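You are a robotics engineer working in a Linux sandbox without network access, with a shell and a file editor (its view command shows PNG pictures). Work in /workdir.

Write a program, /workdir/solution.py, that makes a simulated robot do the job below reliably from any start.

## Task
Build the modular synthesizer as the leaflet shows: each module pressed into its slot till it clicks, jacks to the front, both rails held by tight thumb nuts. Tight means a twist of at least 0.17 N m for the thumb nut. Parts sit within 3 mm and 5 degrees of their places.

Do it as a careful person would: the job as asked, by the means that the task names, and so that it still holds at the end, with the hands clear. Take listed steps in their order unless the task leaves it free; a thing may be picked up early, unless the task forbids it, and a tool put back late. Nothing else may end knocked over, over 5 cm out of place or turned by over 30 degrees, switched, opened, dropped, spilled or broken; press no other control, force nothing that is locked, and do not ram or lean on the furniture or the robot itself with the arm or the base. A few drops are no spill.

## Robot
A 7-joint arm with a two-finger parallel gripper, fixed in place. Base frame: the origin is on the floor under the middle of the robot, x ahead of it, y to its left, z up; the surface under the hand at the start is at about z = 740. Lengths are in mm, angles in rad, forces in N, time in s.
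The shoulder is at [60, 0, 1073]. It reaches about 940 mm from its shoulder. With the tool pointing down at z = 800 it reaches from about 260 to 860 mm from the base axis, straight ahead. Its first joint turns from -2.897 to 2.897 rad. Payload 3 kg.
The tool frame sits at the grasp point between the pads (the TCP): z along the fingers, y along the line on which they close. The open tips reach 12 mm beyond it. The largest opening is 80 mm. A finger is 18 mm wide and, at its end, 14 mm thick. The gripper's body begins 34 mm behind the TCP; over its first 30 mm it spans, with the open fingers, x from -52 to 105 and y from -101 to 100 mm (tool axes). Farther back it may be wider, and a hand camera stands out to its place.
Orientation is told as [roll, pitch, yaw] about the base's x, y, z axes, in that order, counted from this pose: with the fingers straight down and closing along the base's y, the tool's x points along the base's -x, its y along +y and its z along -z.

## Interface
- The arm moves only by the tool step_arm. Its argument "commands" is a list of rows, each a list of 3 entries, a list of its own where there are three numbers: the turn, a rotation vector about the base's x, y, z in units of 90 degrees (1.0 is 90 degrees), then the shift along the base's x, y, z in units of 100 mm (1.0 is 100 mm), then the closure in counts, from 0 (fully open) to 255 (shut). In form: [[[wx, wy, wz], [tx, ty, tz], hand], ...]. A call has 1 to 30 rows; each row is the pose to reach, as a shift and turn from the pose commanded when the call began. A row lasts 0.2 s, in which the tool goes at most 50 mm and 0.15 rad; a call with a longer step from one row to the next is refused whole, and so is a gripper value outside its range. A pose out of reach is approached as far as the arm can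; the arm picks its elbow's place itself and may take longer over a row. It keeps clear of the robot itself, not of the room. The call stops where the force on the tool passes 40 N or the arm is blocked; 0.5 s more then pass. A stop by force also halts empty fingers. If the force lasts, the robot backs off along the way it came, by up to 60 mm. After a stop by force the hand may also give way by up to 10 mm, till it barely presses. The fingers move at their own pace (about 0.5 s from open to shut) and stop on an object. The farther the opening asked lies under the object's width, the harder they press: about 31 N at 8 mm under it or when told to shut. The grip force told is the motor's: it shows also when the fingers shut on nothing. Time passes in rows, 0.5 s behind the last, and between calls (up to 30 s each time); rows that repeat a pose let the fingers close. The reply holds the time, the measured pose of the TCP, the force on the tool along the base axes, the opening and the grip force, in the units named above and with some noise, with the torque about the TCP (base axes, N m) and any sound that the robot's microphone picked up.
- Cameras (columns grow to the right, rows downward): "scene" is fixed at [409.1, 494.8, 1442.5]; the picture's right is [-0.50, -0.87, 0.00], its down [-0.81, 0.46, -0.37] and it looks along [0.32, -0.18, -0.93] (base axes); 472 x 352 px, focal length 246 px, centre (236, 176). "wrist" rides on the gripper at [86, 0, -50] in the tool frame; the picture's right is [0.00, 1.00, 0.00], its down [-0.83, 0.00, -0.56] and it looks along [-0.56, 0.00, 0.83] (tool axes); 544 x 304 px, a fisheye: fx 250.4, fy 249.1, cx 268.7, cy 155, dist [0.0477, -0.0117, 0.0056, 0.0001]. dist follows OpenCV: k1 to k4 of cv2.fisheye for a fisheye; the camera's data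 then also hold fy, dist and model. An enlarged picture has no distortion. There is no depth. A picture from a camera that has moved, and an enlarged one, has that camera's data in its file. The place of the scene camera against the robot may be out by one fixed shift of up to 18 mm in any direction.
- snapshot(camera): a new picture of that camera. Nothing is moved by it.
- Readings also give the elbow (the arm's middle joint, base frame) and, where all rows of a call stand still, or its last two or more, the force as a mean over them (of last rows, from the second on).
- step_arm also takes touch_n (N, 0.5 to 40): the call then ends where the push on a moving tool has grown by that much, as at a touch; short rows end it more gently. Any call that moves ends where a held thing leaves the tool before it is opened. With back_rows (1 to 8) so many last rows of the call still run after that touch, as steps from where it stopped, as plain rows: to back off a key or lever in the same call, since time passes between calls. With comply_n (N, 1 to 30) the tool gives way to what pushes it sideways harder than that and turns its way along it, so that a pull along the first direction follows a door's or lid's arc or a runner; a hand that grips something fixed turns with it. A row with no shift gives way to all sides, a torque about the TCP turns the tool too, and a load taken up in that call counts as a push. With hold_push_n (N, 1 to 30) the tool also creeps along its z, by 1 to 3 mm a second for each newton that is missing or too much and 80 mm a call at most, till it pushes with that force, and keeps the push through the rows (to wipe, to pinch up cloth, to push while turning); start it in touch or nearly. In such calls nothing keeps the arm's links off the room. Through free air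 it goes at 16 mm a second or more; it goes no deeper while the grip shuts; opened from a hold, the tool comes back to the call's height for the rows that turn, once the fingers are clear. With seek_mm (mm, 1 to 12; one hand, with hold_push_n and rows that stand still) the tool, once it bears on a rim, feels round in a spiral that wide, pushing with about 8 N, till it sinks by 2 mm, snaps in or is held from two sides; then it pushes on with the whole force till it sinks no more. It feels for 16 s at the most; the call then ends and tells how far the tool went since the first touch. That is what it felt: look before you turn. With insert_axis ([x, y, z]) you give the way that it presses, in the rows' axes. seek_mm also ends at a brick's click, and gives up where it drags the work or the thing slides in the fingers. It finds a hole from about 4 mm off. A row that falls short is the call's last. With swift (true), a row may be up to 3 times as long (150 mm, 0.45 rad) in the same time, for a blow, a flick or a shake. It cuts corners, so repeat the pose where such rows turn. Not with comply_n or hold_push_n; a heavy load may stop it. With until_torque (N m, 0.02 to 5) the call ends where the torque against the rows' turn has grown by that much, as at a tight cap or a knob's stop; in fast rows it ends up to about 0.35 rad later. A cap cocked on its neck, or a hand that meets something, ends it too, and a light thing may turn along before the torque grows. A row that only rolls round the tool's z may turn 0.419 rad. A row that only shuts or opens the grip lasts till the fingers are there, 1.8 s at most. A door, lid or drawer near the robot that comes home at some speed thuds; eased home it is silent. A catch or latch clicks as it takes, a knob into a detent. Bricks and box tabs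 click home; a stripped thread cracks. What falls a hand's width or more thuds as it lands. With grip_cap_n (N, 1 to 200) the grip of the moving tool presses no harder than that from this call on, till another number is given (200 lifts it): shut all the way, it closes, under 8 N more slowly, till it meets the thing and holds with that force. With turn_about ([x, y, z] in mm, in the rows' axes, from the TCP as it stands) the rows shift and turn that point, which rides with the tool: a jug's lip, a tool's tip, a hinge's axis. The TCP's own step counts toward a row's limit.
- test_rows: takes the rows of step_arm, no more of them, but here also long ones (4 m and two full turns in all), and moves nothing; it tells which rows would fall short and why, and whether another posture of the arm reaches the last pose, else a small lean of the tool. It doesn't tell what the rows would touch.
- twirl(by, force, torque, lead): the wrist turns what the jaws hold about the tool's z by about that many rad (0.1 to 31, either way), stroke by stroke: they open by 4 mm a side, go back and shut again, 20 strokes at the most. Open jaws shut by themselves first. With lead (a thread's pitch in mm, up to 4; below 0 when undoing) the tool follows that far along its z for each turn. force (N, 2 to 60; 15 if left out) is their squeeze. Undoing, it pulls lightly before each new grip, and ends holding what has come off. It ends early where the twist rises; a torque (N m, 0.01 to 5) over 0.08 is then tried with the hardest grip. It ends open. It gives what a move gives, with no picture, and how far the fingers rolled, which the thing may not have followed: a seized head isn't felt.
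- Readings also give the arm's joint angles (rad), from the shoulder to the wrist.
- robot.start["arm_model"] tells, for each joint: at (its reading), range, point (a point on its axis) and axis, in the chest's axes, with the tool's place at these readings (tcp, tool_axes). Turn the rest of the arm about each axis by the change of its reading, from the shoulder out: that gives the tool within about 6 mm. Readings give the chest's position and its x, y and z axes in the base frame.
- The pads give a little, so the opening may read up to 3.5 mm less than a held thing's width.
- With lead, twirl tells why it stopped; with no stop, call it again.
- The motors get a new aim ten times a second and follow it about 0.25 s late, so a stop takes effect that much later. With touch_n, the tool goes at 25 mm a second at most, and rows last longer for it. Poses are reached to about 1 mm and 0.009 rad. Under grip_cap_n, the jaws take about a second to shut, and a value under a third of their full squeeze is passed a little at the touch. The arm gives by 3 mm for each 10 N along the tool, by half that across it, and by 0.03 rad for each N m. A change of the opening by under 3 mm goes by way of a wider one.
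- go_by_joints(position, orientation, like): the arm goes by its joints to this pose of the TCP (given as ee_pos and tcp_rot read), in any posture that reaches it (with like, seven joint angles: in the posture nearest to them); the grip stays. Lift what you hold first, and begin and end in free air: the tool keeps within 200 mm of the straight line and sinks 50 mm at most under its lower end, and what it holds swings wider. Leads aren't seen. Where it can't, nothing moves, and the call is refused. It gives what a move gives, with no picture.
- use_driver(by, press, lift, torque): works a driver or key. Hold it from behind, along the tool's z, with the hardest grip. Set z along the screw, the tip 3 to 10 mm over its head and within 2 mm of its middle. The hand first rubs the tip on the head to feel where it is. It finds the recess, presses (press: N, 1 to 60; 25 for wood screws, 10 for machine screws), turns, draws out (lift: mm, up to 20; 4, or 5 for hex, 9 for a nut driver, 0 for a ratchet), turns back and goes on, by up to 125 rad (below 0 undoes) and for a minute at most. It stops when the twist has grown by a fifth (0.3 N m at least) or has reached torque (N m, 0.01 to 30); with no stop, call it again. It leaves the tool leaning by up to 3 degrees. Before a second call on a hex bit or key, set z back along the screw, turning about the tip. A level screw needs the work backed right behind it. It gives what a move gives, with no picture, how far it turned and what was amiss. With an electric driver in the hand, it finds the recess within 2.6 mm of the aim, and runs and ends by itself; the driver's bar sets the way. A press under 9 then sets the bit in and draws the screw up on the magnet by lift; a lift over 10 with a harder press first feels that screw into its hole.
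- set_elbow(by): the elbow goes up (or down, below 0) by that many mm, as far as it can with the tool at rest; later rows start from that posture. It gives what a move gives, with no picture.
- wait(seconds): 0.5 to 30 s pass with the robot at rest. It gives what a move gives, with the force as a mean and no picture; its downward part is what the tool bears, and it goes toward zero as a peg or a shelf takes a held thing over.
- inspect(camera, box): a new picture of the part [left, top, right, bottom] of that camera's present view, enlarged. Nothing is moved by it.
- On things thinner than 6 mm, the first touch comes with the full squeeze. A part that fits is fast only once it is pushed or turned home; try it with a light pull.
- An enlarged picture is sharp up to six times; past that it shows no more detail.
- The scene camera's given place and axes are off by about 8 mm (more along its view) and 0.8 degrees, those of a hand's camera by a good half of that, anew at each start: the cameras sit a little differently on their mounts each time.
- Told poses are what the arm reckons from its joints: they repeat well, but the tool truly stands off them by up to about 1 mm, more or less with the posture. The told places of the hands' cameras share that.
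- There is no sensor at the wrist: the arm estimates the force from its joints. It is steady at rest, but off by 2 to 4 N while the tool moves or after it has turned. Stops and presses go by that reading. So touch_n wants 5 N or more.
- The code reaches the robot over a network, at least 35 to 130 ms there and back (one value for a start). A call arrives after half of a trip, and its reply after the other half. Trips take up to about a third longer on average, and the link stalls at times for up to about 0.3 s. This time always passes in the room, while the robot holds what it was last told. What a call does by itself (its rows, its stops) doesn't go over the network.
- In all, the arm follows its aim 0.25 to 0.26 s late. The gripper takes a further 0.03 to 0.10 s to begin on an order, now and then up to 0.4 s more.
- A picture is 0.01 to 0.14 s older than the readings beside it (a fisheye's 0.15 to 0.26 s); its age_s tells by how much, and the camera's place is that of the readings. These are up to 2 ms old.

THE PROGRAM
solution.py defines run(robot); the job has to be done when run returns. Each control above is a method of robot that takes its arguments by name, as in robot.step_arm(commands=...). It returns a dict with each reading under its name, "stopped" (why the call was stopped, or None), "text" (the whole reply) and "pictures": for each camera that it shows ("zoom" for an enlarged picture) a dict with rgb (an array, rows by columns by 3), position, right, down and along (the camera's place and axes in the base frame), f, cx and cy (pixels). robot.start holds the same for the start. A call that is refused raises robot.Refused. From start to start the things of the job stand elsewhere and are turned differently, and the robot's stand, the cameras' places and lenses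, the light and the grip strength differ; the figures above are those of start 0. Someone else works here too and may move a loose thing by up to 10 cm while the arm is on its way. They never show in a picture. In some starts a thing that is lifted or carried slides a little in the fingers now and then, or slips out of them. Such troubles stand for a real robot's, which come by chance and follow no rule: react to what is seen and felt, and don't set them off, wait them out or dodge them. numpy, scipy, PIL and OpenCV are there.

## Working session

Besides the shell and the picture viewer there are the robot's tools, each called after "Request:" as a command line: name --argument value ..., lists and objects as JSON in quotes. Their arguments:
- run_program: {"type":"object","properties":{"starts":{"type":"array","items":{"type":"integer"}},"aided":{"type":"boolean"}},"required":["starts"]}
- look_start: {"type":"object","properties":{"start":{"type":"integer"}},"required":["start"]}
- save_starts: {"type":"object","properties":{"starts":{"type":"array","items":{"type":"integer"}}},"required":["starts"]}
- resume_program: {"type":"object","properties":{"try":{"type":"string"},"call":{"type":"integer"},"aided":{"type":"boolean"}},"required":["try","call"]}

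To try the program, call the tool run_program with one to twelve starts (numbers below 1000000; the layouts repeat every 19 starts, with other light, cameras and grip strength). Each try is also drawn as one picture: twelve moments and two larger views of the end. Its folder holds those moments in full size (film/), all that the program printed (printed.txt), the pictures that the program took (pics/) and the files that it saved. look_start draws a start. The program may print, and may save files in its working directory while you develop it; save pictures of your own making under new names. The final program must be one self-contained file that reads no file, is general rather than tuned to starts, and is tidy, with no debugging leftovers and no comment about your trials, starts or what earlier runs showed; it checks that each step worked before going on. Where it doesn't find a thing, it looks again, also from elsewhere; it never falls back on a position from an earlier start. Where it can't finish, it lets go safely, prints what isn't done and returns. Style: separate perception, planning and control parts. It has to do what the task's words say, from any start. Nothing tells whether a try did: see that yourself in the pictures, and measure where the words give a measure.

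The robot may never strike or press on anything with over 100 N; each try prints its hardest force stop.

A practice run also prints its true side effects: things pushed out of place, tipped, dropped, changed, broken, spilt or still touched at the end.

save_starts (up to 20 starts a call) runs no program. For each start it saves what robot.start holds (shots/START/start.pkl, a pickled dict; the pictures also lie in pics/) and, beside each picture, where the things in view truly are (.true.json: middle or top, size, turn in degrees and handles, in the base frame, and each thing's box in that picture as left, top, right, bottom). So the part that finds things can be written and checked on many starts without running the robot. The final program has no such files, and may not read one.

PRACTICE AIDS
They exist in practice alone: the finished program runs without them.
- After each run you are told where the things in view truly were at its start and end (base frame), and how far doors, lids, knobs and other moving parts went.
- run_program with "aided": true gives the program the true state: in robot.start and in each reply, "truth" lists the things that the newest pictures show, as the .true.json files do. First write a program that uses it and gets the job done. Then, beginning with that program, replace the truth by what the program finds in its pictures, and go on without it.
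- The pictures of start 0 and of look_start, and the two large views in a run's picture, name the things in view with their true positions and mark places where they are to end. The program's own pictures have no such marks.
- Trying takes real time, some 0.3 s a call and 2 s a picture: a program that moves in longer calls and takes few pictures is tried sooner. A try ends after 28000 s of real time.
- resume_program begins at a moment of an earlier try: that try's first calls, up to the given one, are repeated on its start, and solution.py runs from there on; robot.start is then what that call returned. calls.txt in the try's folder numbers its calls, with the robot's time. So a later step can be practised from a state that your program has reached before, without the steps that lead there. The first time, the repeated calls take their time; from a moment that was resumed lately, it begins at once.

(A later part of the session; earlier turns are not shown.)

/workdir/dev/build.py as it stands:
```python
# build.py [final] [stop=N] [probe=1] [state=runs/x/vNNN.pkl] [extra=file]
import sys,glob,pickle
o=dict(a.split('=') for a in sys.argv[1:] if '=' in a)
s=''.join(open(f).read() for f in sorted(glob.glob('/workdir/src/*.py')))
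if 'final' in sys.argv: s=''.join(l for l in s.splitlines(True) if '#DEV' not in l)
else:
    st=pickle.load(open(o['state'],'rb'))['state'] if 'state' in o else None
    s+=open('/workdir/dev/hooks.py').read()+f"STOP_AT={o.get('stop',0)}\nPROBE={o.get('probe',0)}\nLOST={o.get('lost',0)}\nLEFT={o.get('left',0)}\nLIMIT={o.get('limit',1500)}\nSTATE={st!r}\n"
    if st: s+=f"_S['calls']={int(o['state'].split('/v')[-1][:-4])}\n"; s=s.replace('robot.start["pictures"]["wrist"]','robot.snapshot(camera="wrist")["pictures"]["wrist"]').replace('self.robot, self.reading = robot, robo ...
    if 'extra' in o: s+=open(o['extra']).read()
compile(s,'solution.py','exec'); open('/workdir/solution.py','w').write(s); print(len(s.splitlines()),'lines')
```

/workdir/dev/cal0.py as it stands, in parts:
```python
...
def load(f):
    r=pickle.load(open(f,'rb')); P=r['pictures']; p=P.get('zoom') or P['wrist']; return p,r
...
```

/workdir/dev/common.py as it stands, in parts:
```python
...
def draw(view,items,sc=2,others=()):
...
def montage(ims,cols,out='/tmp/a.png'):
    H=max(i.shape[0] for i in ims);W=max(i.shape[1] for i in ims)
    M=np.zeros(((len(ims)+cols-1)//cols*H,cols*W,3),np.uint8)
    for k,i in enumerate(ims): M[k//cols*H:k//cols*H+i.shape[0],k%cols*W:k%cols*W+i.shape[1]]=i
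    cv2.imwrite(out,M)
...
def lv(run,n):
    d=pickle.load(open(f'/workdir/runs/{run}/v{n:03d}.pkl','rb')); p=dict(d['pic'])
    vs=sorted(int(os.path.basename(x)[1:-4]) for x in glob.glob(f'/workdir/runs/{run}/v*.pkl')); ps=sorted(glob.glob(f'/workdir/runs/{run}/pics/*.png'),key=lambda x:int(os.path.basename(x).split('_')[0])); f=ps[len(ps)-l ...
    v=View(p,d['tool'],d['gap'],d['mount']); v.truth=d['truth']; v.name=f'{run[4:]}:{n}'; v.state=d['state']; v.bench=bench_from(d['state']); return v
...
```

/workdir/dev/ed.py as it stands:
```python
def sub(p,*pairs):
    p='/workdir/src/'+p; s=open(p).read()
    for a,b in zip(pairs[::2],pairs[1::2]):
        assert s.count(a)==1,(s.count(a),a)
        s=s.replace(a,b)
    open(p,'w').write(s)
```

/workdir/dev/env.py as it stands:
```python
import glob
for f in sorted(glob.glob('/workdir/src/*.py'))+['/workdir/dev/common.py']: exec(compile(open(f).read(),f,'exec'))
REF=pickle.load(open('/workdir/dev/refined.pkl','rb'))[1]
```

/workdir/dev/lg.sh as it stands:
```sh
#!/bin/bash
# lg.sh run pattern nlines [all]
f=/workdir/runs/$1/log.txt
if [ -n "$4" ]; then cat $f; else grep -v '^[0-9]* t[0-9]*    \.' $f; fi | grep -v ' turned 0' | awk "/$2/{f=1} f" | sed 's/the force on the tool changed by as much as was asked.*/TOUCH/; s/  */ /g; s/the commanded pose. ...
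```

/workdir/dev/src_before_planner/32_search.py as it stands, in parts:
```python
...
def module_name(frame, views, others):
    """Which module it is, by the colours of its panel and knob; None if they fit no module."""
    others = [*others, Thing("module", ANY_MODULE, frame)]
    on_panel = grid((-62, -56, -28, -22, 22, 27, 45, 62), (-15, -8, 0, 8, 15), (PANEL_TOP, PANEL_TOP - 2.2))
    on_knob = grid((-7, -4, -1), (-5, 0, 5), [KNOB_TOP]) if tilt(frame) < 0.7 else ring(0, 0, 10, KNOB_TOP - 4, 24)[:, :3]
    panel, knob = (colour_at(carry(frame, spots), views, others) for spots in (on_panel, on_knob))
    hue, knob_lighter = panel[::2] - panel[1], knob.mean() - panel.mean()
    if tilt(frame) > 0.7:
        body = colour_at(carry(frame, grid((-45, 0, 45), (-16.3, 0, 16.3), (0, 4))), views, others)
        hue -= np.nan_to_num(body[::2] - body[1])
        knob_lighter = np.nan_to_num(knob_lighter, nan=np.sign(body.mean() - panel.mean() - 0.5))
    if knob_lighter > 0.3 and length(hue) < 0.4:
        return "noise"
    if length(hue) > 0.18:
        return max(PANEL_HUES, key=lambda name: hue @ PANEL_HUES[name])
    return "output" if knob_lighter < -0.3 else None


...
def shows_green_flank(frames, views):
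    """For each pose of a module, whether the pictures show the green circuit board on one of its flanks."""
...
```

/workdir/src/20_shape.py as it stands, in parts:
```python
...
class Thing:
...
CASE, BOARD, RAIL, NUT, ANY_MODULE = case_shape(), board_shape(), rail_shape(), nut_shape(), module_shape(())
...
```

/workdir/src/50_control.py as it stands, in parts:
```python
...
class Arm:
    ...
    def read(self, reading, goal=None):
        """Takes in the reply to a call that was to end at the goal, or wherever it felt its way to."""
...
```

View /workdir/runs/030_start99/film.png

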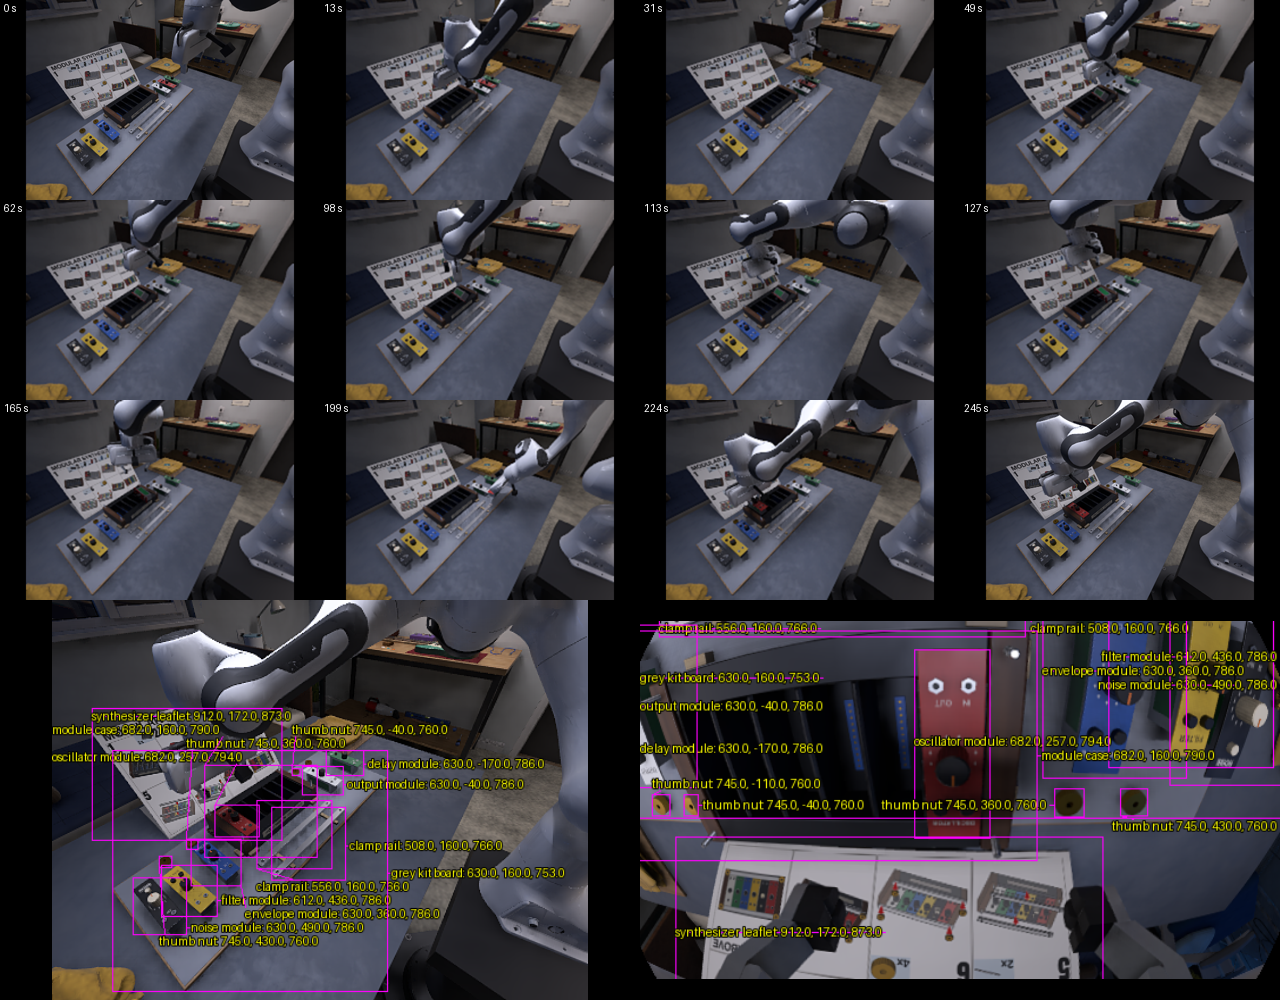

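```bash
cd /workdir && grep -a "^7[45] " runs/030_start99/log.txt | cut -c1-200; python3 - <<'EOF'
exec(open('/workdir/dev/ed.py').read())
sub('32_search.py','''    others = [*others, Thing("module", ANY_MODULE, frame)]
''','''    if abs(frame[2, 1]) > 0.6 and not shows_green_flank(frame[None], views)[0]:
        return None
    others = [*others, Thing("module", ANY_MODULE, frame)]
''')
EOF
python3 dev/build.py state=runs/029_start102/v040.pkl lost=1 stop=12 limit=350
```

```text
74 t118    . [665.4, 109.0, 838.6] [-0.154, 0.255, -0.288] F [0.0, 0.0, 0.7] Tz 0.16 g 71.0 0.0
75 t120    . [666.0, 109.0, 841.8] [-0.154, 0.255, -0.285] F [-2.03, -1.07, 4.4] Tz 0.11 g 47.5 29.2
75 t120 SETBACK the oscillator does not sit right between the fingers
1856 lines
```

Request:
resume_program --try "029_start102" --call 40 --aided true

```text
start 102: the program ran to its end; ended at 299 s after 158 calls; force stops 0; side effects: none; picture: runs/031_start102/film.png
truly, at the start (base frame, mm): clamp rail middle [556.0, 160.0, 766.0], turned -90.0 degrees; clamp rail middle [508.0, 160.0, 766.0], turned -90.0 degrees; oscillator module middle [630.0, -105.0, 786.0], turned -90.0 degrees; noise module middle [630.0, 490.0, 786.0], turned -90.0 degrees; filter module middle [630.0, 425.0, 786.0], turned -90.0 degrees; envelope module middle [630.0, 360.0, 786.0], turned -90.0 degrees; delay module middle [630.0, -170.0, 786.0], turned -90.0 degrees; output module middle [630.0, -40.0, 786.0], turned -90.0 degrees; thumb nut middle [729.0, 437.0, 760.0], turned 144.0 degrees; thumb nut middle [745.0, 360.0, 760.0], turned -90.0 degrees; thumb nut middle [749.0, -60.0, 760.0], turned -9.0 degrees; thumb nut middle [745.0, -110.0, 760.0], turned -90.0 degrees
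truly, at the end (base frame, mm): clamp rail middle [556.0, 160.0, 766.0], turned -90.0 degrees; clamp rail middle [508.0, 160.0, 766.0], turned -90.0 degrees; oscillator module middle [682.0, 258.0, 794.0], turned -90.0 degrees; noise module middle [630.0, 490.0, 786.0], turned -90.0 degrees; filter module middle [630.0, 425.0, 786.0], turned -90.0 degrees; envelope module middle [630.0, 360.0, 786.0], turned -90.0 degrees; delay module middle [630.0, -170.0, 786.0], turned -90.0 degrees; output module middle [518.0, 376.0, 786.0], turned 0.0 degrees; thumb nut middle [729.0, 437.0, 760.0], turned 144.0 degrees; thumb nut middle [745.0, 360.0, 760.0], turned -90.0 degrees; thumb nut middle [749.0, -60.0, 760.0], turned -9.0 degrees; thumb nut middle [745.0, -110.0, 760.0], turned -90.0 degrees; module case middle [682.0, 160.0, 790.0], turned -90.0 degrees; grey kit board middle [630.0, 160.0, 753.0], turned -90.0 degrees; synthesizer leaflet middle [915.0, 143.0, 873.0], turned -93.0 degrees
The synthesizer is built.
```

```bash
cd /workdir && W=170 dev/lg.sh 031_start102 '=====' 70; ls runs/029_start98 | grep '^v0[5-7]' | tr '\n' ' '
```

```text
42 t0 ===== oscillator module
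45 t55 gone output [629.85 -39.92 784.83] 0.31 [628.63 -45.09 784.8 ]
56 t66 found noise [518.15 86.96 736.9 ] 1.14 0.63 False
56 t66 found oscillator [ 633.15 -118.63 774.68] 1.53 0.59 True
56 t66 found output [629.2 -63.69 785.51] 1.05 0.56 True
68 t103 confirm oscillator [ 633.34 -119.63 773.23] [ 0.19 -1.02 -1.77 -0.59 -0.1 0. ] 0.6 | err [-0.66 0.37 1.23] yaw -90.0 tilt 86
80 t119 confirm output [629.45 -63.88 783.75] [ 0.13 -0.28 -1.92 -0.33 0.3 0.07] 0.61 | err [-0.55 0.12 -0.25] yaw -91.0 tilt 59
81 t119 take output [629.36 -91.85 806.09 -1.58 0.44 0. ] 34.0 0.72
84 t130 still [-0.63 -0.84 -0.33 -0.06 -0.32 -0.06] 0.66
90 t144 held output [-0.4 -0.55 -0.06 -0.52 -0.1 1.04] 0.67 | err [-0.78 -0.13 0.17] yaw 0.0 tilt 1
107 t163 confirm oscillator [ 633.38 -119.64 772.79] [-0.04 -0.01 -0.47 -0.05 0.09 0.16] 0.58 | err [-0.62 0.36 0.79] yaw -90.0 tilt 86
108 t163 take oscillator [ 607.48 -108.04 787.37 0. -0.2 0.01] 50.1 0.75
111 t169 still [ 0.55 -0.11 -1.08 -0.15 -0.6 0.19] 0.68
116 t176 held oscillator [ 1.22 -0.17 -1.83 -0.76 -0.69 -0.04] 0.37 | err [ 1.25 0.16 -1.08] yaw -82.0 tilt 85
136 t197 found oscillator [ 560.04 -104.27 773.19] 1.52 0.56 True
136 t197 found delay [ 629.64 -170.21 807.88] 3.06 0.45 False
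148 t226 confirm oscillator [ 560.35 -104.8 773.07] [ 0.36 -0.55 -0.39 -0.48 0.19 -0.1 ] 0.63 | err [-0.65 0.2 1.07] yaw -90.0 tilt 86
149 t226 take oscillator [ 560.18 -134.88 777.94 1.62 0.31 -0.24] 26.0 1.78
153 t238 still [-0.07 1.51 -1.05 0.33 -0.45 -0.08] 0.66
159 t250 held oscillator [-0.28 -0.46 -2.22 -0.11 -0.4 0.81] 0.7 | err [ 0.69 0.49 -2.62] yaw -179.0 tilt 12
167 t259 found oscillator [ 523.21 -105.89 784.64] 0.0 0.73 True
170 t262 confirm oscillator [ 523.18 -105.65 784.28] [-0.02 0.24 -0.36 -0. -0. 0.25] 0.7 | err [ 0.18 0.35 -1.72] yaw 180.0 tilt 0
171 t262 take oscillator [ 523.18 -105.65 813.68 -1.57 0. 0. ] 34.0 0.0
174 t267 still [-0.98 -0.45 0.97 -0.2 -0.03 0.13] 0.76
180 t277 held oscillator [ 0.33 -0.65 0.97 -0.8 0.02 0.24] 0.6 | err [-0.3 0.35 -0.95] yaw -90.0 tilt 1
180 t277 case [682.02 159.95 753.38] [ 0.5 -0.09 0.17 0. 0. 0.01] 0.81 | err [ 0.02 -0.05 -0.22] yaw -90.0 tilt 0
192 t294 pressed oscillator 1.22
197 t298 sits oscillator [-0.07 -0.02 0.7 -0. -0. -0.09] 0.76 [] | err [-0.21 -0.57 -0.02] yaw -90.0 tilt 0
197 t298 case [681.91 159.95 753.83] [ 0.38 -0.09 0.63 0. -0. -0.07] 0.76 | err [-0.09 -0.05 0.23] yaw -90.0 tilt 0
v050.pkl v053.pkl v057.pkl v068.pkl v070.pkl v073.pkl v076.pkl v079.pkl 
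```

```bash
cd /workdir && python3 dev/build.py state=runs/029_start98/v068.pkl lost=1 stop=11 limit=350
```

```text
1856 lines
```

Request:
resume_program --try "029_start98" --call 68 --aided true

```text
start 98: the program crashed; ended at 637 s after 349 calls; force stops 0; side effects: none; picture: runs/032_start98/film.png
truly, at the start (base frame, mm): clamp rail middle [506.0, 260.0, 766.0], turned -90.0 degrees; clamp rail middle [458.0, 260.0, 766.0], turned -90.0 degrees; oscillator module middle [580.0, -5.0, 786.0], turned -90.0 degrees; noise module middle [580.0, 590.0, 786.0], turned -90.0 degrees; filter module middle [580.0, 525.0, 786.0], turned -90.0 degrees; envelope module middle [580.0, 460.0, 786.0], turned -90.0 degrees; delay module middle [580.0, -70.0, 786.0], turned -90.0 degrees; output module middle [580.0, 60.0, 786.0], turned -90.0 degrees; thumb nut middle [690.0, 538.0, 760.0], turned 158.0 degrees; thumb nut middle [695.0, 460.0, 760.0], turned -90.0 degrees; thumb nut middle [695.0, 60.0, 760.0], turned -90.0 degrees; thumb nut middle [685.0, 7.0, 760.0], turned 126.0 degrees; folded yellow t-shirt middle [763.0, -260.0, 777.0], turned -89.0 degrees; folded yellow t-shirt middle [772.0, -267.0, 756.0], turned -91.0 degrees; pile board middle [770.0, -265.0, 743.0], turned -90.0 degrees
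truly, at the end (base frame, mm): clamp rail middle [506.0, 260.0, 766.0], turned -90.0 degrees; clamp rail middle [458.0, 260.0, 766.0], turned -90.0 degrees; oscillator module middle [632.0, 358.0, 794.0], turned -90.0 degrees; noise module middle [511.0, -5.0, 772.0], turned -89.0 degrees; filter module middle [580.0, 525.0, 786.0], turned -90.0 degrees; envelope module middle [580.0, 460.0, 786.0], turned -90.0 degrees; delay module middle [580.0, -70.0, 786.0], turned -90.0 degrees; output module middle [528.0, 61.0, 786.0], turned -91.0 degrees; thumb nut middle [690.0, 538.0, 760.0], turned 158.0 degrees; thumb nut middle [695.0, 460.0, 760.0], turned -90.0 degrees; thumb nut middle [695.0, 60.0, 760.0], turned -90.0 degrees; thumb nut middle [685.0, 7.0, 760.0], turned 126.0 degrees; grey kit board middle [580.0, 260.0, 753.0], turned -90.0 degrees; module case middle [632.0, 260.0, 790.0], turned -90.0 degrees; folded yellow t-shirt middle [763.0, -260.0, 777.0], turned -89.0 degrees; folded yellow t-shirt middle [772.0, -267.0, 756.0], turned -91.0 degrees
noise module: the noise does not sit right between the fingers
noise module: the noise does not sit right between the fingers
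noise module: the fingers met something beside the noise
Traceback (most recent call last):
  File "solution.py", line 1793, in run
    while steps and assembler.complete(*steps[0]):
                    ~~~~~~~~~~~~~~~~~~^^^^^^^^^^^
  File "solution.py", line 1785, in complete
    return self.attempt(title, step) and ("pop" not in self.arm.sounds or self.attempt(title, self.press_again))
           ~~~~~~~~~~~~^^^^^^^^^^^^^
  File "solution.py", line 1773, in attempt
    step()
    ~~~~^^
  File "solution.py", line 1687, in fit_module
    module = self.bring(seat)
  File "solution.py", line 1605, in bring
    thing = self.find(seat.name, (bench.case.frame @ seat.frame)[:3, 3])
  File "solution.py", line 1482, in find
    if self.confirm(thing):
       ~~~~~~~~~~~~^^^^^^^
  File "solution.py", line 1448, in confirm
    views = self.look_at(thing.middle, 185, angles[:1] if flat else angles)
  File "solution.py", line 1399, in look_at
    views += self.look_from(lookout(self.arm.camera, target, distance + back, yaw, pitch - ease)
             ~~~~~~~~~~~~~~^^^^^^^^^^^^^^^^^^^^^^^^^^^^^^^^^^^^^^^^^^^^^^^^^^^^^^^^^^^^^^^^^^^^^
  File "solution.py", line 1389, in look_from
    return [self.arm.look()]
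            ~~~~~~~~~~~~~^^
  File "solution.py", line 1351, in look
    picture = self.call("inspect", camera="wrist", box=self.field)["pictures"]["zoom"]
              ~~~~~~~~~^^^^^^^^^^^^^^^^^^^^^^^^^^^^^^^^^^^^^^^^^^^
  File "solution.py", line 1285, in call
    return getattr(self.robot, control)(**arguments)
           ~~~~~~~~~~~~~~~~~~~~~~~~~~~~^^^^^^^^^^^^^
  File "solution.py", line 1828, in f
    _S['calls']+=1; _S['n']=_S.get('n',0)+1; assert _S['n']<LIMIT,'call limit'; r=getattr(s.r,n)(**k)
                                                    ^^^^^^^^^^^^^
AssertionError: call limit
```

```bash
cd /workdir && W=170 dev/lg.sh 032_start98 '=====' 70; python3 dev/build.py state=runs/029_start97/v046.pkl lost=1 stop=12 limit=350
```

```text
70 t0 ===== noise module
82 t98 found noise [578.09 661.49 761.2 ] 1.97 0.61 True
88 t112 confirm noise [577.82 661.52 761.08] [ -0.05 0.13 0.1 2.23 -165.07 70.39] 0.56 | err [-0.18 -0.48 -0.92] yaw 91.0 tilt 115
89 t112 take noise [578.08 652.03 781.32 -0.02 0.12 -0.14] 70.5 0.94
92 t117 still [ 0.42 0.06 1.16 -0.68 -0.35 0.12] 0.55
94 t121 SETBACK the noise does not sit right between the fingers
96 t126 ===== noise module
109 t137 found noise [580.62 670.78 760.84] 1.87 0.59 True
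109 t137 found envelope [969.04 813.76 726.33] 0.65 0.5 False
109 t137 found noise [596.09 688.68 737.32] 1.2 0.43 False
115 t152 confirm noise [580.42 670.88 761.63] [-0.11 0.1 0.79 -0. 0.3 0.09] 0.56 | err [-0.58 -0.12 -0.37] yaw 88.0 tilt 108
116 t152 take noise [580.26 659.87 780.74 -0.06 0.23 -0.15] 70.5 0.91
119 t158 still [ 0.36 -0.35 -0.66 -0.3 -0.39 -0.23] 0.59
121 t162 SETBACK the noise does not sit right between the fingers
123 t166 ===== noise module
133 t175 located [631.42 260.07 753.3 ] [-0.39 0.07 -0.11 0. 0. 0.09] 0.7
142 t186 found noise [581.31 674.04 757.36] 1.5 0.47 True
148 t196 confirm noise [580.98 674.01 756.95] [ -0.39 0. -0.81 -7.84 -178.87 -13.62] 0.63 | err [-0.02 0.01 -1.05] yaw -93.0 tilt 86
149 t196 take noise [554.62 664.72 772.43 -0.06 0.07 -0.3 ] 58.1 0.88
152 t201 still [ 0.89 -0.81 1.03 -0.6 -0.53 -0.19] 0.63
158 t215 held noise [ 1.03 -0.34 1.36 -0.89 -0.4 -0.48] 0.25 | err [ 1.39 -0.86 -0.29] yaw -100.0 tilt 87
177 t236 found noise [512.44 -4.73 772.94] 1.52 0.54 True
189 t263 confirm noise [512.35 -4.82 773.12] [-0.14 -0.09 0.09 0.15 0.79 -0.04] 0.6 | err [-0.65 -0.82 1.12] yaw -90.0 tilt 86
190 t263 take noise [512.37 25.28 780.7 -1.62 -0.32 -0.23] 34.0 1.79
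194 t278 still [-0.43 -1.18 -1.26 -0.02 -0.57 -0.89] 0.36
195 t280 SETBACK the fingers met something beside the noise
196 t282 ===== noise module
200 t288 gone output [579.82 59.9 784.77] 0.27 [584.51 59.77 785. ]
200 t288 found output [527.54 60.92 785.26] 0.0 0.75 True
200 t288 found output [529.07 22.92 782.78] 0.15 0.43 False
212 t301 found noise [512.22 -4.77 772.43] 1.51 0.52 True
212 t301 found oscillator [565.8 232.21 847.86] 0.54 0.43 False
212 t301 found delay [579.49 -67.59 809.93] 2.94 0.43 False
224 t328 confirm noise [512.41 -5.19 773.19] [ 0.1 -0.43 0.96 -0.38 0.96 -0.11] 0.59 | err [-0.59 -1.19 1.19] yaw -90.0 tilt 86
225 t328 take noise [486.54 -15.23 781.12 -0. 0.05 0.02] 58.1 0.5
228 t336 still [ 0.95 0.23 -1.86 0.64 -1.19 -0.05] 0.64
233 t341 held noise [ 1.87 0.47 -2.17 0.94 -1.1 -0.07] 0.35 | err [ 1.51 0.27 -1.07] yaw -106.0 tilt 86
241 t350 found output [529.44 22.49 785.6 ] 0.12 0.45 False
241 t350 found delay [529.15 -15.75 791.13] 0.05 0.45 False
253 t363 found noise [510.62 -5.4 771.89] 1.53 0.53 True
253 t363 found delay [579.56 -70.34 807.91] 3.1 0.42 False
265 t395 confirm noise [510.97 -5.44 772.82] [ 0.37 -0.01 0.48 0.82 0.62 0.06] 0.59 | err [-0.03 -0.44 0.82] yaw -90.0 tilt 86
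266 t395 take noise [485.08 -15.5 780.67 -0. 0.05 0.02] 58.1 0.5
269 t403 still [ 0.78 0.5 -1.86 0.48 -1.12 -0.12] 0.63
274 t409 held noise [ -0.91 0.76 -11.59 -0.24 0.84 0.49] 0.42 | err [-0.74 -0.37 -1.27] yaw -98.0 tilt 86
282 t417 found output [506.31 23.81 787.7 ] 0.11 0.49 True
282 t417 found delay [531.01 -16.31 791.22] 0.05 0.44 False
293 t428 found noise [512.94 -5.22 772.31] 1.52 0.55 True
305 t455 confirm noise [513.09 -5.47 773.11] [ 0.11 -0.24 0.75 0.12 0.87 -0.03] 0.58 | err [-0.91 -0.47 1.11] yaw -91.0 tilt 86
306 t455 take noise [487.06 -15.12 781.01 -0.02 0.05 0.02] 58.1 0.5
309 t465 still [ 0.79 0.09 -2.14 0.39 -1.2 -0.12] 0.65
314 t471 held noise [ 1.57 -0.12 -1.25 0.26 -1.41 -0.5 ] 0.36 | err [ 0.99 -0.21 -0.64] yaw -105.0 tilt 86
322 t480 found output [528.41 23.19 781.92] 0.16 0.46 False
322 t480 found delay [529.47 -15.23 791.72] 0.05 0.43 False
334 t492 found oscillator [593.6 279.72 820.94] 0.54 0.52 False
334 t492 found noise [510.62 -4.91 772.48] 1.53 0.52 True
334 t492 found delay [579.4 -70.7 807.69] 3.04 0.46 False
346 t520 confirm noise [510.99 -4.92 772.83] [ 0.33 0.01 -0.03 0.68 0.87 -0.02] 0.61 | err [-0.01 -0.92 0.83] yaw -90.0 tilt 86
347 t520 take noise [485.2 -15.24 780.66 0.01 0.06 0.01] 58.1 0.5
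350 t530 still [ 0.79 0.36 -1.79 0.48 -1.05 -0.08] 0.63
355 t536 held noise [ 0.78 -0.12 -1.24 0.15 -1.09 -0.46] 0.34 | err [ 0.56 -0.2 -0.74] yaw -98.0 tilt 86
363 t544 found output [527.69 23.53 781.93] 0.19 0.45 False
363 t544 found delay [528.74 -14.97 790.25] 0.07 0.44 True
375 t557 found noise [510.41 -4.75 772.1 ] 1.53 0.53 True
387 t584 confirm noise [510.69 -4.57 773. ] [0.31 0.21 0.34 1.01 0.69 0.09] 0.59 | err [-0.31 -0.57 1. ] yaw -89.0 tilt 86
388 t584 take noise [484.94 -15.01 780.81 0.01 0.06 0.02] 58.1 0.5
391 t592 still [ 0.72 0.21 -1.25 0.37 -1.09 -0.15] 0.65
396 t597 held noise [ 1.47 -0. -1.24 -0.18 -1.32 -0.82] 0.34 | err [ 0.96 -0.66 -0.81] yaw -103.0 tilt 86
404 t605 found output [528.31 22.9 784.5 ] 0.2 0.45 False
404 t605 found delay [529.3 -15.38 790.94] 0.06 0.43 False
1856 lines
```

Request:
resume_program --try "029_start97" --call 46 --aided true

```text
start 97: the program ran to its end; ended at 271 s after 160 calls; force stops 0; side effects: none; picture: runs/033_start97/film.png
truly, at the start (base frame, mm): clamp rail middle [606.0, 160.0, 766.0], turned -90.0 degrees; clamp rail middle [558.0, 160.0, 766.0], turned -90.0 degrees; oscillator module middle [680.0, -105.0, 786.0], turned -90.0 degrees; noise module middle [680.0, 490.0, 786.0], turned -90.0 degrees; filter module middle [680.0, 425.0, 786.0], turned -90.0 degrees; envelope module middle [686.0, 342.0, 786.0], turned -98.0 degrees; delay module middle [680.0, -170.0, 786.0], turned -90.0 degrees; output module middle [680.0, -40.0, 786.0], turned -90.0 degrees; thumb nut middle [795.0, 360.0, 760.0], turned -90.0 degrees; thumb nut middle [795.0, -40.0, 760.0], turned -90.0 degrees; thumb nut middle [795.0, -110.0, 760.0], turned -90.0 degrees
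truly, at the end (base frame, mm): clamp rail middle [606.0, 160.0, 766.0], turned -90.0 degrees; clamp rail middle [555.0, 160.0, 766.0], turned -88.0 degrees; oscillator module middle [732.0, 258.0, 794.0], turned -90.0 degrees; noise module middle [680.0, 490.0, 786.0], turned -90.0 degrees; filter module middle [680.0, 425.0, 786.0], turned -90.0 degrees; envelope module middle [686.0, 342.0, 786.0], turned -98.0 degrees; delay module middle [680.0, -170.0, 786.0], turned -90.0 degrees; output module middle [680.0, -40.0, 786.0], turned -90.0 degrees; thumb nut middle [778.0, 428.0, 760.0], turned 71.0 degrees; thumb nut middle [795.0, 360.0, 760.0], turned -90.0 degrees; thumb nut middle [795.0, -40.0, 760.0], turned -90.0 degrees; thumb nut middle [795.0, -110.0, 760.0], turned -90.0 degrees; module case middle [732.0, 160.0, 790.0], turned -90.0 degrees; grey kit board middle [680.0, 160.0, 753.0], turned -90.0 degrees; synthesizer leaflet middle [958.0, 170.0, 873.0], turned -93.0 degrees
oscillator module: the arm fell short of its aim
The synthesizer is built.
```

```bash
cd /workdir && W=170 dev/lg.sh 033_start97 '=====' 70
```

```text
48 t0 ===== oscillator module
63 t72 found oscillator [505.91 -5.66 760.54] 1.95 0.56 True
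75 t100 confirm oscillator [506.77 -6.37 760.32] [ 0.85 -0.79 -0.18 0.06 -0.08 -0.13] 0.58 | err [ 0.77 -0.37 -1.68] yaw 179.0 tilt 112
75 t100 gone rail [558.2 160.79 765.26] 0.67 [555. 159.67 765.3 ]
75 t100 found rail [555.65 160.34 764.41] 0.0 0.62 True
76 t100 take oscillator [503.54 -6.41 771.9 1.56 0. -0.23] 77.4 0.64
79 t111 still [-0.01 1.29 1.23 0.26 0.14 0.04] 0.6
84 t119 held oscillator [ 1.46 2.07 1.23 0.04 -0.28 0.34] 0.53 | err [ 1. 1.27 -0.7 ] yaw 6.0 tilt 86
104 t141 found oscillator [ 567.87 -106.1 771.86] 1.52 0.55 True
104 t141 found delay [ 681.61 -171. 805.07] 3.04 0.43 False
116 t165 confirm oscillator [ 567.67 -106.25 771.64] [-0.21 -0.13 -0.3 -0.17 0.13 0.05] 0.58 | err [ 0.67 -0.25 -0.36] yaw 0.0 tilt 86
117 t165 unreachable would fall short: row 9, 10 (row 9: joint 2, 7 at its end (1 is at the shoulder); short by 52.0 mm and 1.1 rad; another posture of the arm reaches th
118 t165 unreachable would fall short: row 8 (row 8: joint 2, 7 at its end (1 is at the shoulder); short by 1.0 mm and 0.14 rad; another posture of the arm reaches the la
119 t165 unreachable would fall short: row 6, 7, 8, 9, 10 (row 6: joint 6 at its end (1 is at the shoulder); short by 3.0 mm and 0.471 rad; another posture of the arm rea
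120 t165 unreachable would fall short: row 6, 7, 8, 10, 11, 12 (row 6: joint 6 at its end (1 is at the shoulder); short by 3.0 mm and 0.471 rad; another posture of the ar
121 t165 unreachable would fall short: row 9, 10 (row 9: joint 2, 7 at its end (1 is at the shoulder); short by 52.0 mm and 1.1 rad; another posture of the arm reaches th
122 t165 unreachable would fall short: row 8 (row 8: joint 2, 7 at its end (1 is at the shoulder); short by 1.0 mm and 0.14 rad; another posture of the arm reaches the la
123 t165 unreachable would fall short: row 9, 10 (row 9: joint 2, 7 at its end (1 is at the shoulder); short by 51.0 mm and 1.1 rad; another posture of the arm reaches th
124 t165 unreachable would fall short: row 8, 9 (row 8: joint 2, 7 at its end (1 is at the shoulder); short by 1.0 mm and 0.14 rad; another posture of the arm reaches the
125 t165 unreachable would fall short: row 6, 7, 8, 9, 10 (row 6: joint 6 at its end (1 is at the shoulder); short by 3.0 mm and 0.471 rad; another posture of the arm rea
126 t165 unreachable would fall short: row 6, 7, 8, 10, 11, 12 (row 6: joint 6 at its end (1 is at the shoulder); short by 3.0 mm and 0.471 rad; another posture of the ar
127 t165 unreachable would fall short: row 6, 7, 8, 9, 10 (row 6: joint 6 at its end (1 is at the shoulder); short by 2.0 mm and 0.471 rad; another posture of the arm rea
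128 t165 unreachable would fall short: row 6, 7, 8, 10, 11, 12 (row 6: joint 6 at its end (1 is at the shoulder); short by 2.0 mm and 0.471 rad; another posture of the ar
129 t165 take oscillator [ 531.38 -105.05 773.88 2.93 0. -0.9 ] 34.0 1.26
132 t179 RESYNC [ 24.63 -1.13 18.28 24.1 16.67 -25.97]
133 t180 RESYNC [ 24.63 -0.93 18.08 23.64 16.55 -25.51]
133 t180 SETBACK the arm fell short of its aim
134 t182 ===== oscillator module
148 t198 confirm oscillator [ 567.94 -106.15 771.12] [ 0.27 0.07 -0.6 0.07 0.15 -0.06] 0.57 | err [ 0.94 -0.15 -0.88] yaw 0.0 tilt 86
149 t198 unreachable would fall short: row 9, 10 (row 9: joint 2, 7 at its end (1 is at the shoulder); short by 52.0 mm and 1.1 rad; another posture of the arm reaches th
150 t198 unreachable would fall short: row 8, 9 (row 8: joint 2, 7 at its end (1 is at the shoulder); short by 1.0 mm and 0.14 rad; another posture of the arm reaches the
151 t198 unreachable would fall short: row 6, 7, 8, 9, 10 (row 6: joint 6 at its end (1 is at the shoulder); short by 2.0 mm and 0.454 rad; another posture of the arm rea
152 t198 unreachable would fall short: row 6, 7, 8, 10, 11, 12 (row 6: joint 6 at its end (1 is at the shoulder); short by 2.0 mm and 0.454 rad; another posture of the ar
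153 t198 unreachable would fall short: row 9, 10 (row 9: joint 2, 7 at its end (1 is at the shoulder); short by 52.0 mm and 1.1 rad; another posture of the arm reaches th
154 t198 unreachable would fall short: row 8, 9 (row 8: joint 2, 7 at its end (1 is at the shoulder); short by 1.0 mm and 0.14 rad; another posture of the arm reaches the
155 t198 unreachable would fall short: row 9, 10 (row 9: joint 2, 7 at its end (1 is at the shoulder); short by 51.0 mm and 1.1 rad; another posture of the arm reaches th
156 t198 unreachable would fall short: row 8 (row 8: joint 2, 7 at its end (1 is at the shoulder); short by 1.0 mm and 0.14 rad; another posture of the arm reaches the la
157 t198 unreachable would fall short: row 6, 7, 8, 9, 10 (row 6: joint 6 at its end (1 is at the shoulder); short by 2.0 mm and 0.454 rad; another posture of the arm rea
158 t198 unreachable would fall short: row 6, 7, 8, 10, 11, 12 (row 6: joint 6 at its end (1 is at the shoulder); short by 2.0 mm and 0.454 rad; another posture of the ar
159 t198 unreachable would fall short: row 6, 7, 8, 9, 10 (row 6: joint 6 at its end (1 is at the shoulder); short by 3.0 mm and 0.454 rad; another posture of the arm rea
160 t198 unreachable would fall short: row 6, 7, 8, 10, 11, 12 (row 6: joint 6 at its end (1 is at the shoulder); short by 3.0 mm and 0.454 rad; another posture of the ar
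161 t198 take oscillator [ 531.66 -104.91 773.47 2.93 0. -0.9 ] 34.0 1.26
165 t213 still [-0.96 1.12 0.44 0.19 -0.19 0.11] 0.64
170 t222 held oscillator [-0.53 -3.83 -0.27 -4.45 3.12 -0.34] 0.58 | err [ 1.09 0.9 -0.97] yaw -1.0 tilt 6
179 t236 confirm oscillator [ 565.96 -105.71 784.44] [-1.72 -0.86 -0.15 -0. 0. -0.37] 0.64 | err [-0.04 0.29 -1.56] yaw 0.0 tilt 0
180 t236 take oscillator [ 565.96 -105.71 813.84 1.57 -0. 0. ] 34.0 0.0
183 t241 still [ 0.54 0.46 -0.14 0.15 0.18 -0.05] 0.74
188 t250 held oscillator [-0.07 0.31 0.88 0.61 0.13 0.2 ] 0.59 | err [ 0.47 -0.18 -1.38] yaw -90.0 tilt 1
188 t250 case [732.12 159.62 753.24] [-0.15 -0.78 0.35 0. 0. -0.16] 0.76 | err [ 0.12 -0.38 -0.36] yaw -90.0 tilt 0
200 t266 pressed oscillator 1.56
205 t270 sits oscillator [-0.03 0.68 0.68 -0. -0. 0.01] 0.7 [] | err [ 0.22 -0.2 -0.17] yaw -90.0 tilt 0
205 t270 case [732.22 160.32 753.25] [-0.05 -0.08 0.36 0. 0. -0.17] 0.71 | err [ 0.22 0.32 -0.35] yaw -90.0 tilt 0
```

```bash
cd /workdir && grep -a "^1\(3[0-3]\|6[1-9]\|7[0-4]\) " runs/033_start97/log.txt | cut -c1-420; python3 - <<'EOF'
import pickle
s=pickle.load(open('/workdir/shots/0/start.pkl','rb')); print(s['arm_model'])
EOF
```

```text
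130 t172    . [622.9, -107.5, 872.9] [0.003, 0.498, -0.005] F [-1.97, -1.18, -0.23] Tz 0.13 g 34.0 0.1
131 t177    . [548.4, -105.9, 820.9] [-0.386, 0.124, 1.867] F [-2.4, -0.7, 2.1] Tz -0.11 g 34.0 0.1
132 t179    . [532.5, -106.2, 810.8] [-0.466, 0.393, 2.22] F [-3.6, -1.1, 2.7] Tz 0.09 g 34.0 0.1 out of reach, approached as far as the arm can: row 6 (row 6: joint 6 at its end (1 is at the shoulder); short by 5.0 mm and 0.105 rad)
132 t179 RESYNC [ 24.63  -1.13  18.28  24.1   16.67 -25.97]
133 t180    . [532.5, -106.0, 810.6] [-0.463, 0.4, 2.23] F [-2.7, -2.2, 2.2] Tz 0.18 g 34.0 0.1 out of reach, approached as far as the arm can: row 1 (row 1: joint 6 at its end (1 is at the shoulder); short by 4.0 mm and 0.07 rad)
133 t180 RESYNC [ 24.63  -0.93  18.08  23.64  16.55 -25.51]
133 t180 SETBACK the arm fell short of its aim
161 t198 take oscillator [ 531.66 -104.91  773.47    2.93    0.     -0.9 ] 34.0 1.26
162 t205    . [622.7, -107.4, 871.8] [-0.002, 0.497, -0.002] F [-0.39, -1.24, -0.91] Tz -0.08 g 33.8 0.0
163 t210    . [549.4, -106.0, 821.2] [-0.391, 0.122, 1.87] F [-2.4, -1.8, 1.5] Tz 0.01 g 33.8 0.1
164 t213    . [508.0, -105.2, 791.9] [-0.258, 0.867, 2.812] F [-2.2, -1.1, 3.4] Tz -0.13 g 33.8 0.0
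165 t213 still [-0.96  1.12  0.44  0.19 -0.19  0.11] 0.64
166 t216    . [531.5, -105.3, 773.4] [-0.262, 0.866, 2.808] F [-0.8, 0.1, 1.8] Tz 0.1 g 33.8 0.1
167 t217    . [531.4, -105.1, 773.6] [-0.264, 0.867, 2.81] F [-0.88, 0.88, 1.67] Tz 0.13 g 19.8 21.8
168 t218    . [531.5, -104.7, 783.4] [-0.26, 0.864, 2.81] F [0.8, -0.7, -3.4] Tz -0.19 g 19.4 21.9
169 t222    . [568.2, -103.4, 835.9] [0.15, -0.601, 2.883] F [3.4, 1.1, -5.3] Tz 0.19 g 19.4 22.3
170 t222 held oscillator [-0.53 -3.83 -0.27 -4.45  3.12 -0.34] 0.58 | err [ 1.09  0.9  -0.97] yaw -1.0 tilt 6
171 t224    . [564.6, -105.5, 822.3] [0.045, -0.573, 2.945] F [-1.9, -0.8, 0.2] Tz -0.17 g 19.4 21.8
172 t225    . [565.4, -105.3, 822.2] [0.04, -0.564, 2.946] F [-1.41, -0.33, -0.78] Tz -0.12 g 27.4 0.0
173 t226    . [578.6, -106.3, 843.7] [0.04, -0.564, 2.948] F [0.0, 1.7, -0.9] Tz -0.3 g 27.4 0.0
174 t228    . [578.6, -106.3, 862.7] [0.04, -0.564, 2.948] F [-0.8, 0.1, 0.9] Tz -0.24 g 27.4 0.1
{'at': [1.12033, -0.2344, -0.11484, 2.31692, -0.02985, 1.05732, 1.02259], 'range': [[-2.86234, 2.86234], [-1.72788, 1.72788], [-2.86234, 2.86234], [0.10472, 3.03687], [-2.86234, 2.86234], [-0.57596, 3.12414], [-3.64774, 2.07694]], 'point': [[60.0, 0.0, 0.0], [60.0, 0.0, 0.0], [28.0, -66.1, 307.4], [71.3, 1.6, 326.4], [268.6, 320.5, 209.8], [268.6, 320.5, 209.8], [314.4, 395.7, 102.8]], 'axis': [[0.0, 0.0, 1.0], [-0.9002, 0.4355, 0.0], [-0.1012, -0.2091, 0.9726], [-0.8457, 0.5329, 0.0266], [0.4534, 0.744, -0.4908], [-0.8537, 0.5207, 0.0007], [-0.0003, 0.0008, -1.0]], 'slides': [False, False, False, False, False, False, False], 'tcp': [314.3, 395.8, 2.8], 'tool_axes': [[-1.0, -0.0006, 0.0003], [-0.0006, 1.0, 0.0008], [-0.0003, 0.0008, -1.0]]}
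```

```bash
cd /workdir && grep -a "^19[0-6] " runs/032_start98/log.txt | cut -c1-260; cat > /tmp/v.py <<'EOF'
exec(open('/workdir/dev/env.py').read())
ims=[]
for n in (180,183,186,189,194,200):
    try: v=lv('032_start98',n)
    except Exception as e: print(n,e); continue
    print(n,[(t['centre']) for t in v.truth if t['name'].startswith('output')])
    ims.append(draw(v,[],.6))
montage(ims,3)
EOF
python3 /tmp/v.py
```

```text
190 t263 take noise [512.37  25.28 780.7   -1.62  -0.32  -0.23] 34.0 1.79
191 t270    . [569.6, -4.6, 872.8] [-0.002, 0.499, 0.0] F [0.2, -0.91, -3.73] Tz -0.04 g 33.9 0.0
192 t278    . [506.0, 33.3, 808.5] [0.255, -0.311, -1.667] F [3.3, -2.1, 9.8] Tz 0.34 g 33.6 0.0
193 t278    . [505.7, 35.0, 808.8] [0.255, -0.307, -1.663] F [2.92, -1.8, 9.18] Tz 0.34 g 33.6 0.0
194 t278 still [-0.43 -1.18 -1.26 -0.02 -0.57 -0.89] 0.36
195 t280    . [507.7, 32.5, 802.6] [0.253, -0.307, -1.663] F [0.8, 0.6, -0.2] Tz -0.09 g 33.6 0.1 stopped in row 4: the force on the tool changed by as much as was asked; the commanded pose now lies on the row's line, as far along as the tool got
195 t280 SETBACK the fingers met something beside the noise
196 t282    . [504.3, 38.6, 923.5] [0.257, -0.307, -1.665] F [-1.0, -0.2, -0.9] Tz 0.07 g 33.9 0.1
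196 t282 ===== noise module
180 [[580.0, 60.0, 786.0]]
183 [[580.0, 60.0, 786.0]]
186 [[580.0, 60.0, 786.0]]
189 [[528.0, 61.0, 786.0]]
194 [[528.0, 61.0, 786.0]]
200 [[528.0, 61.0, 786.0]]
```

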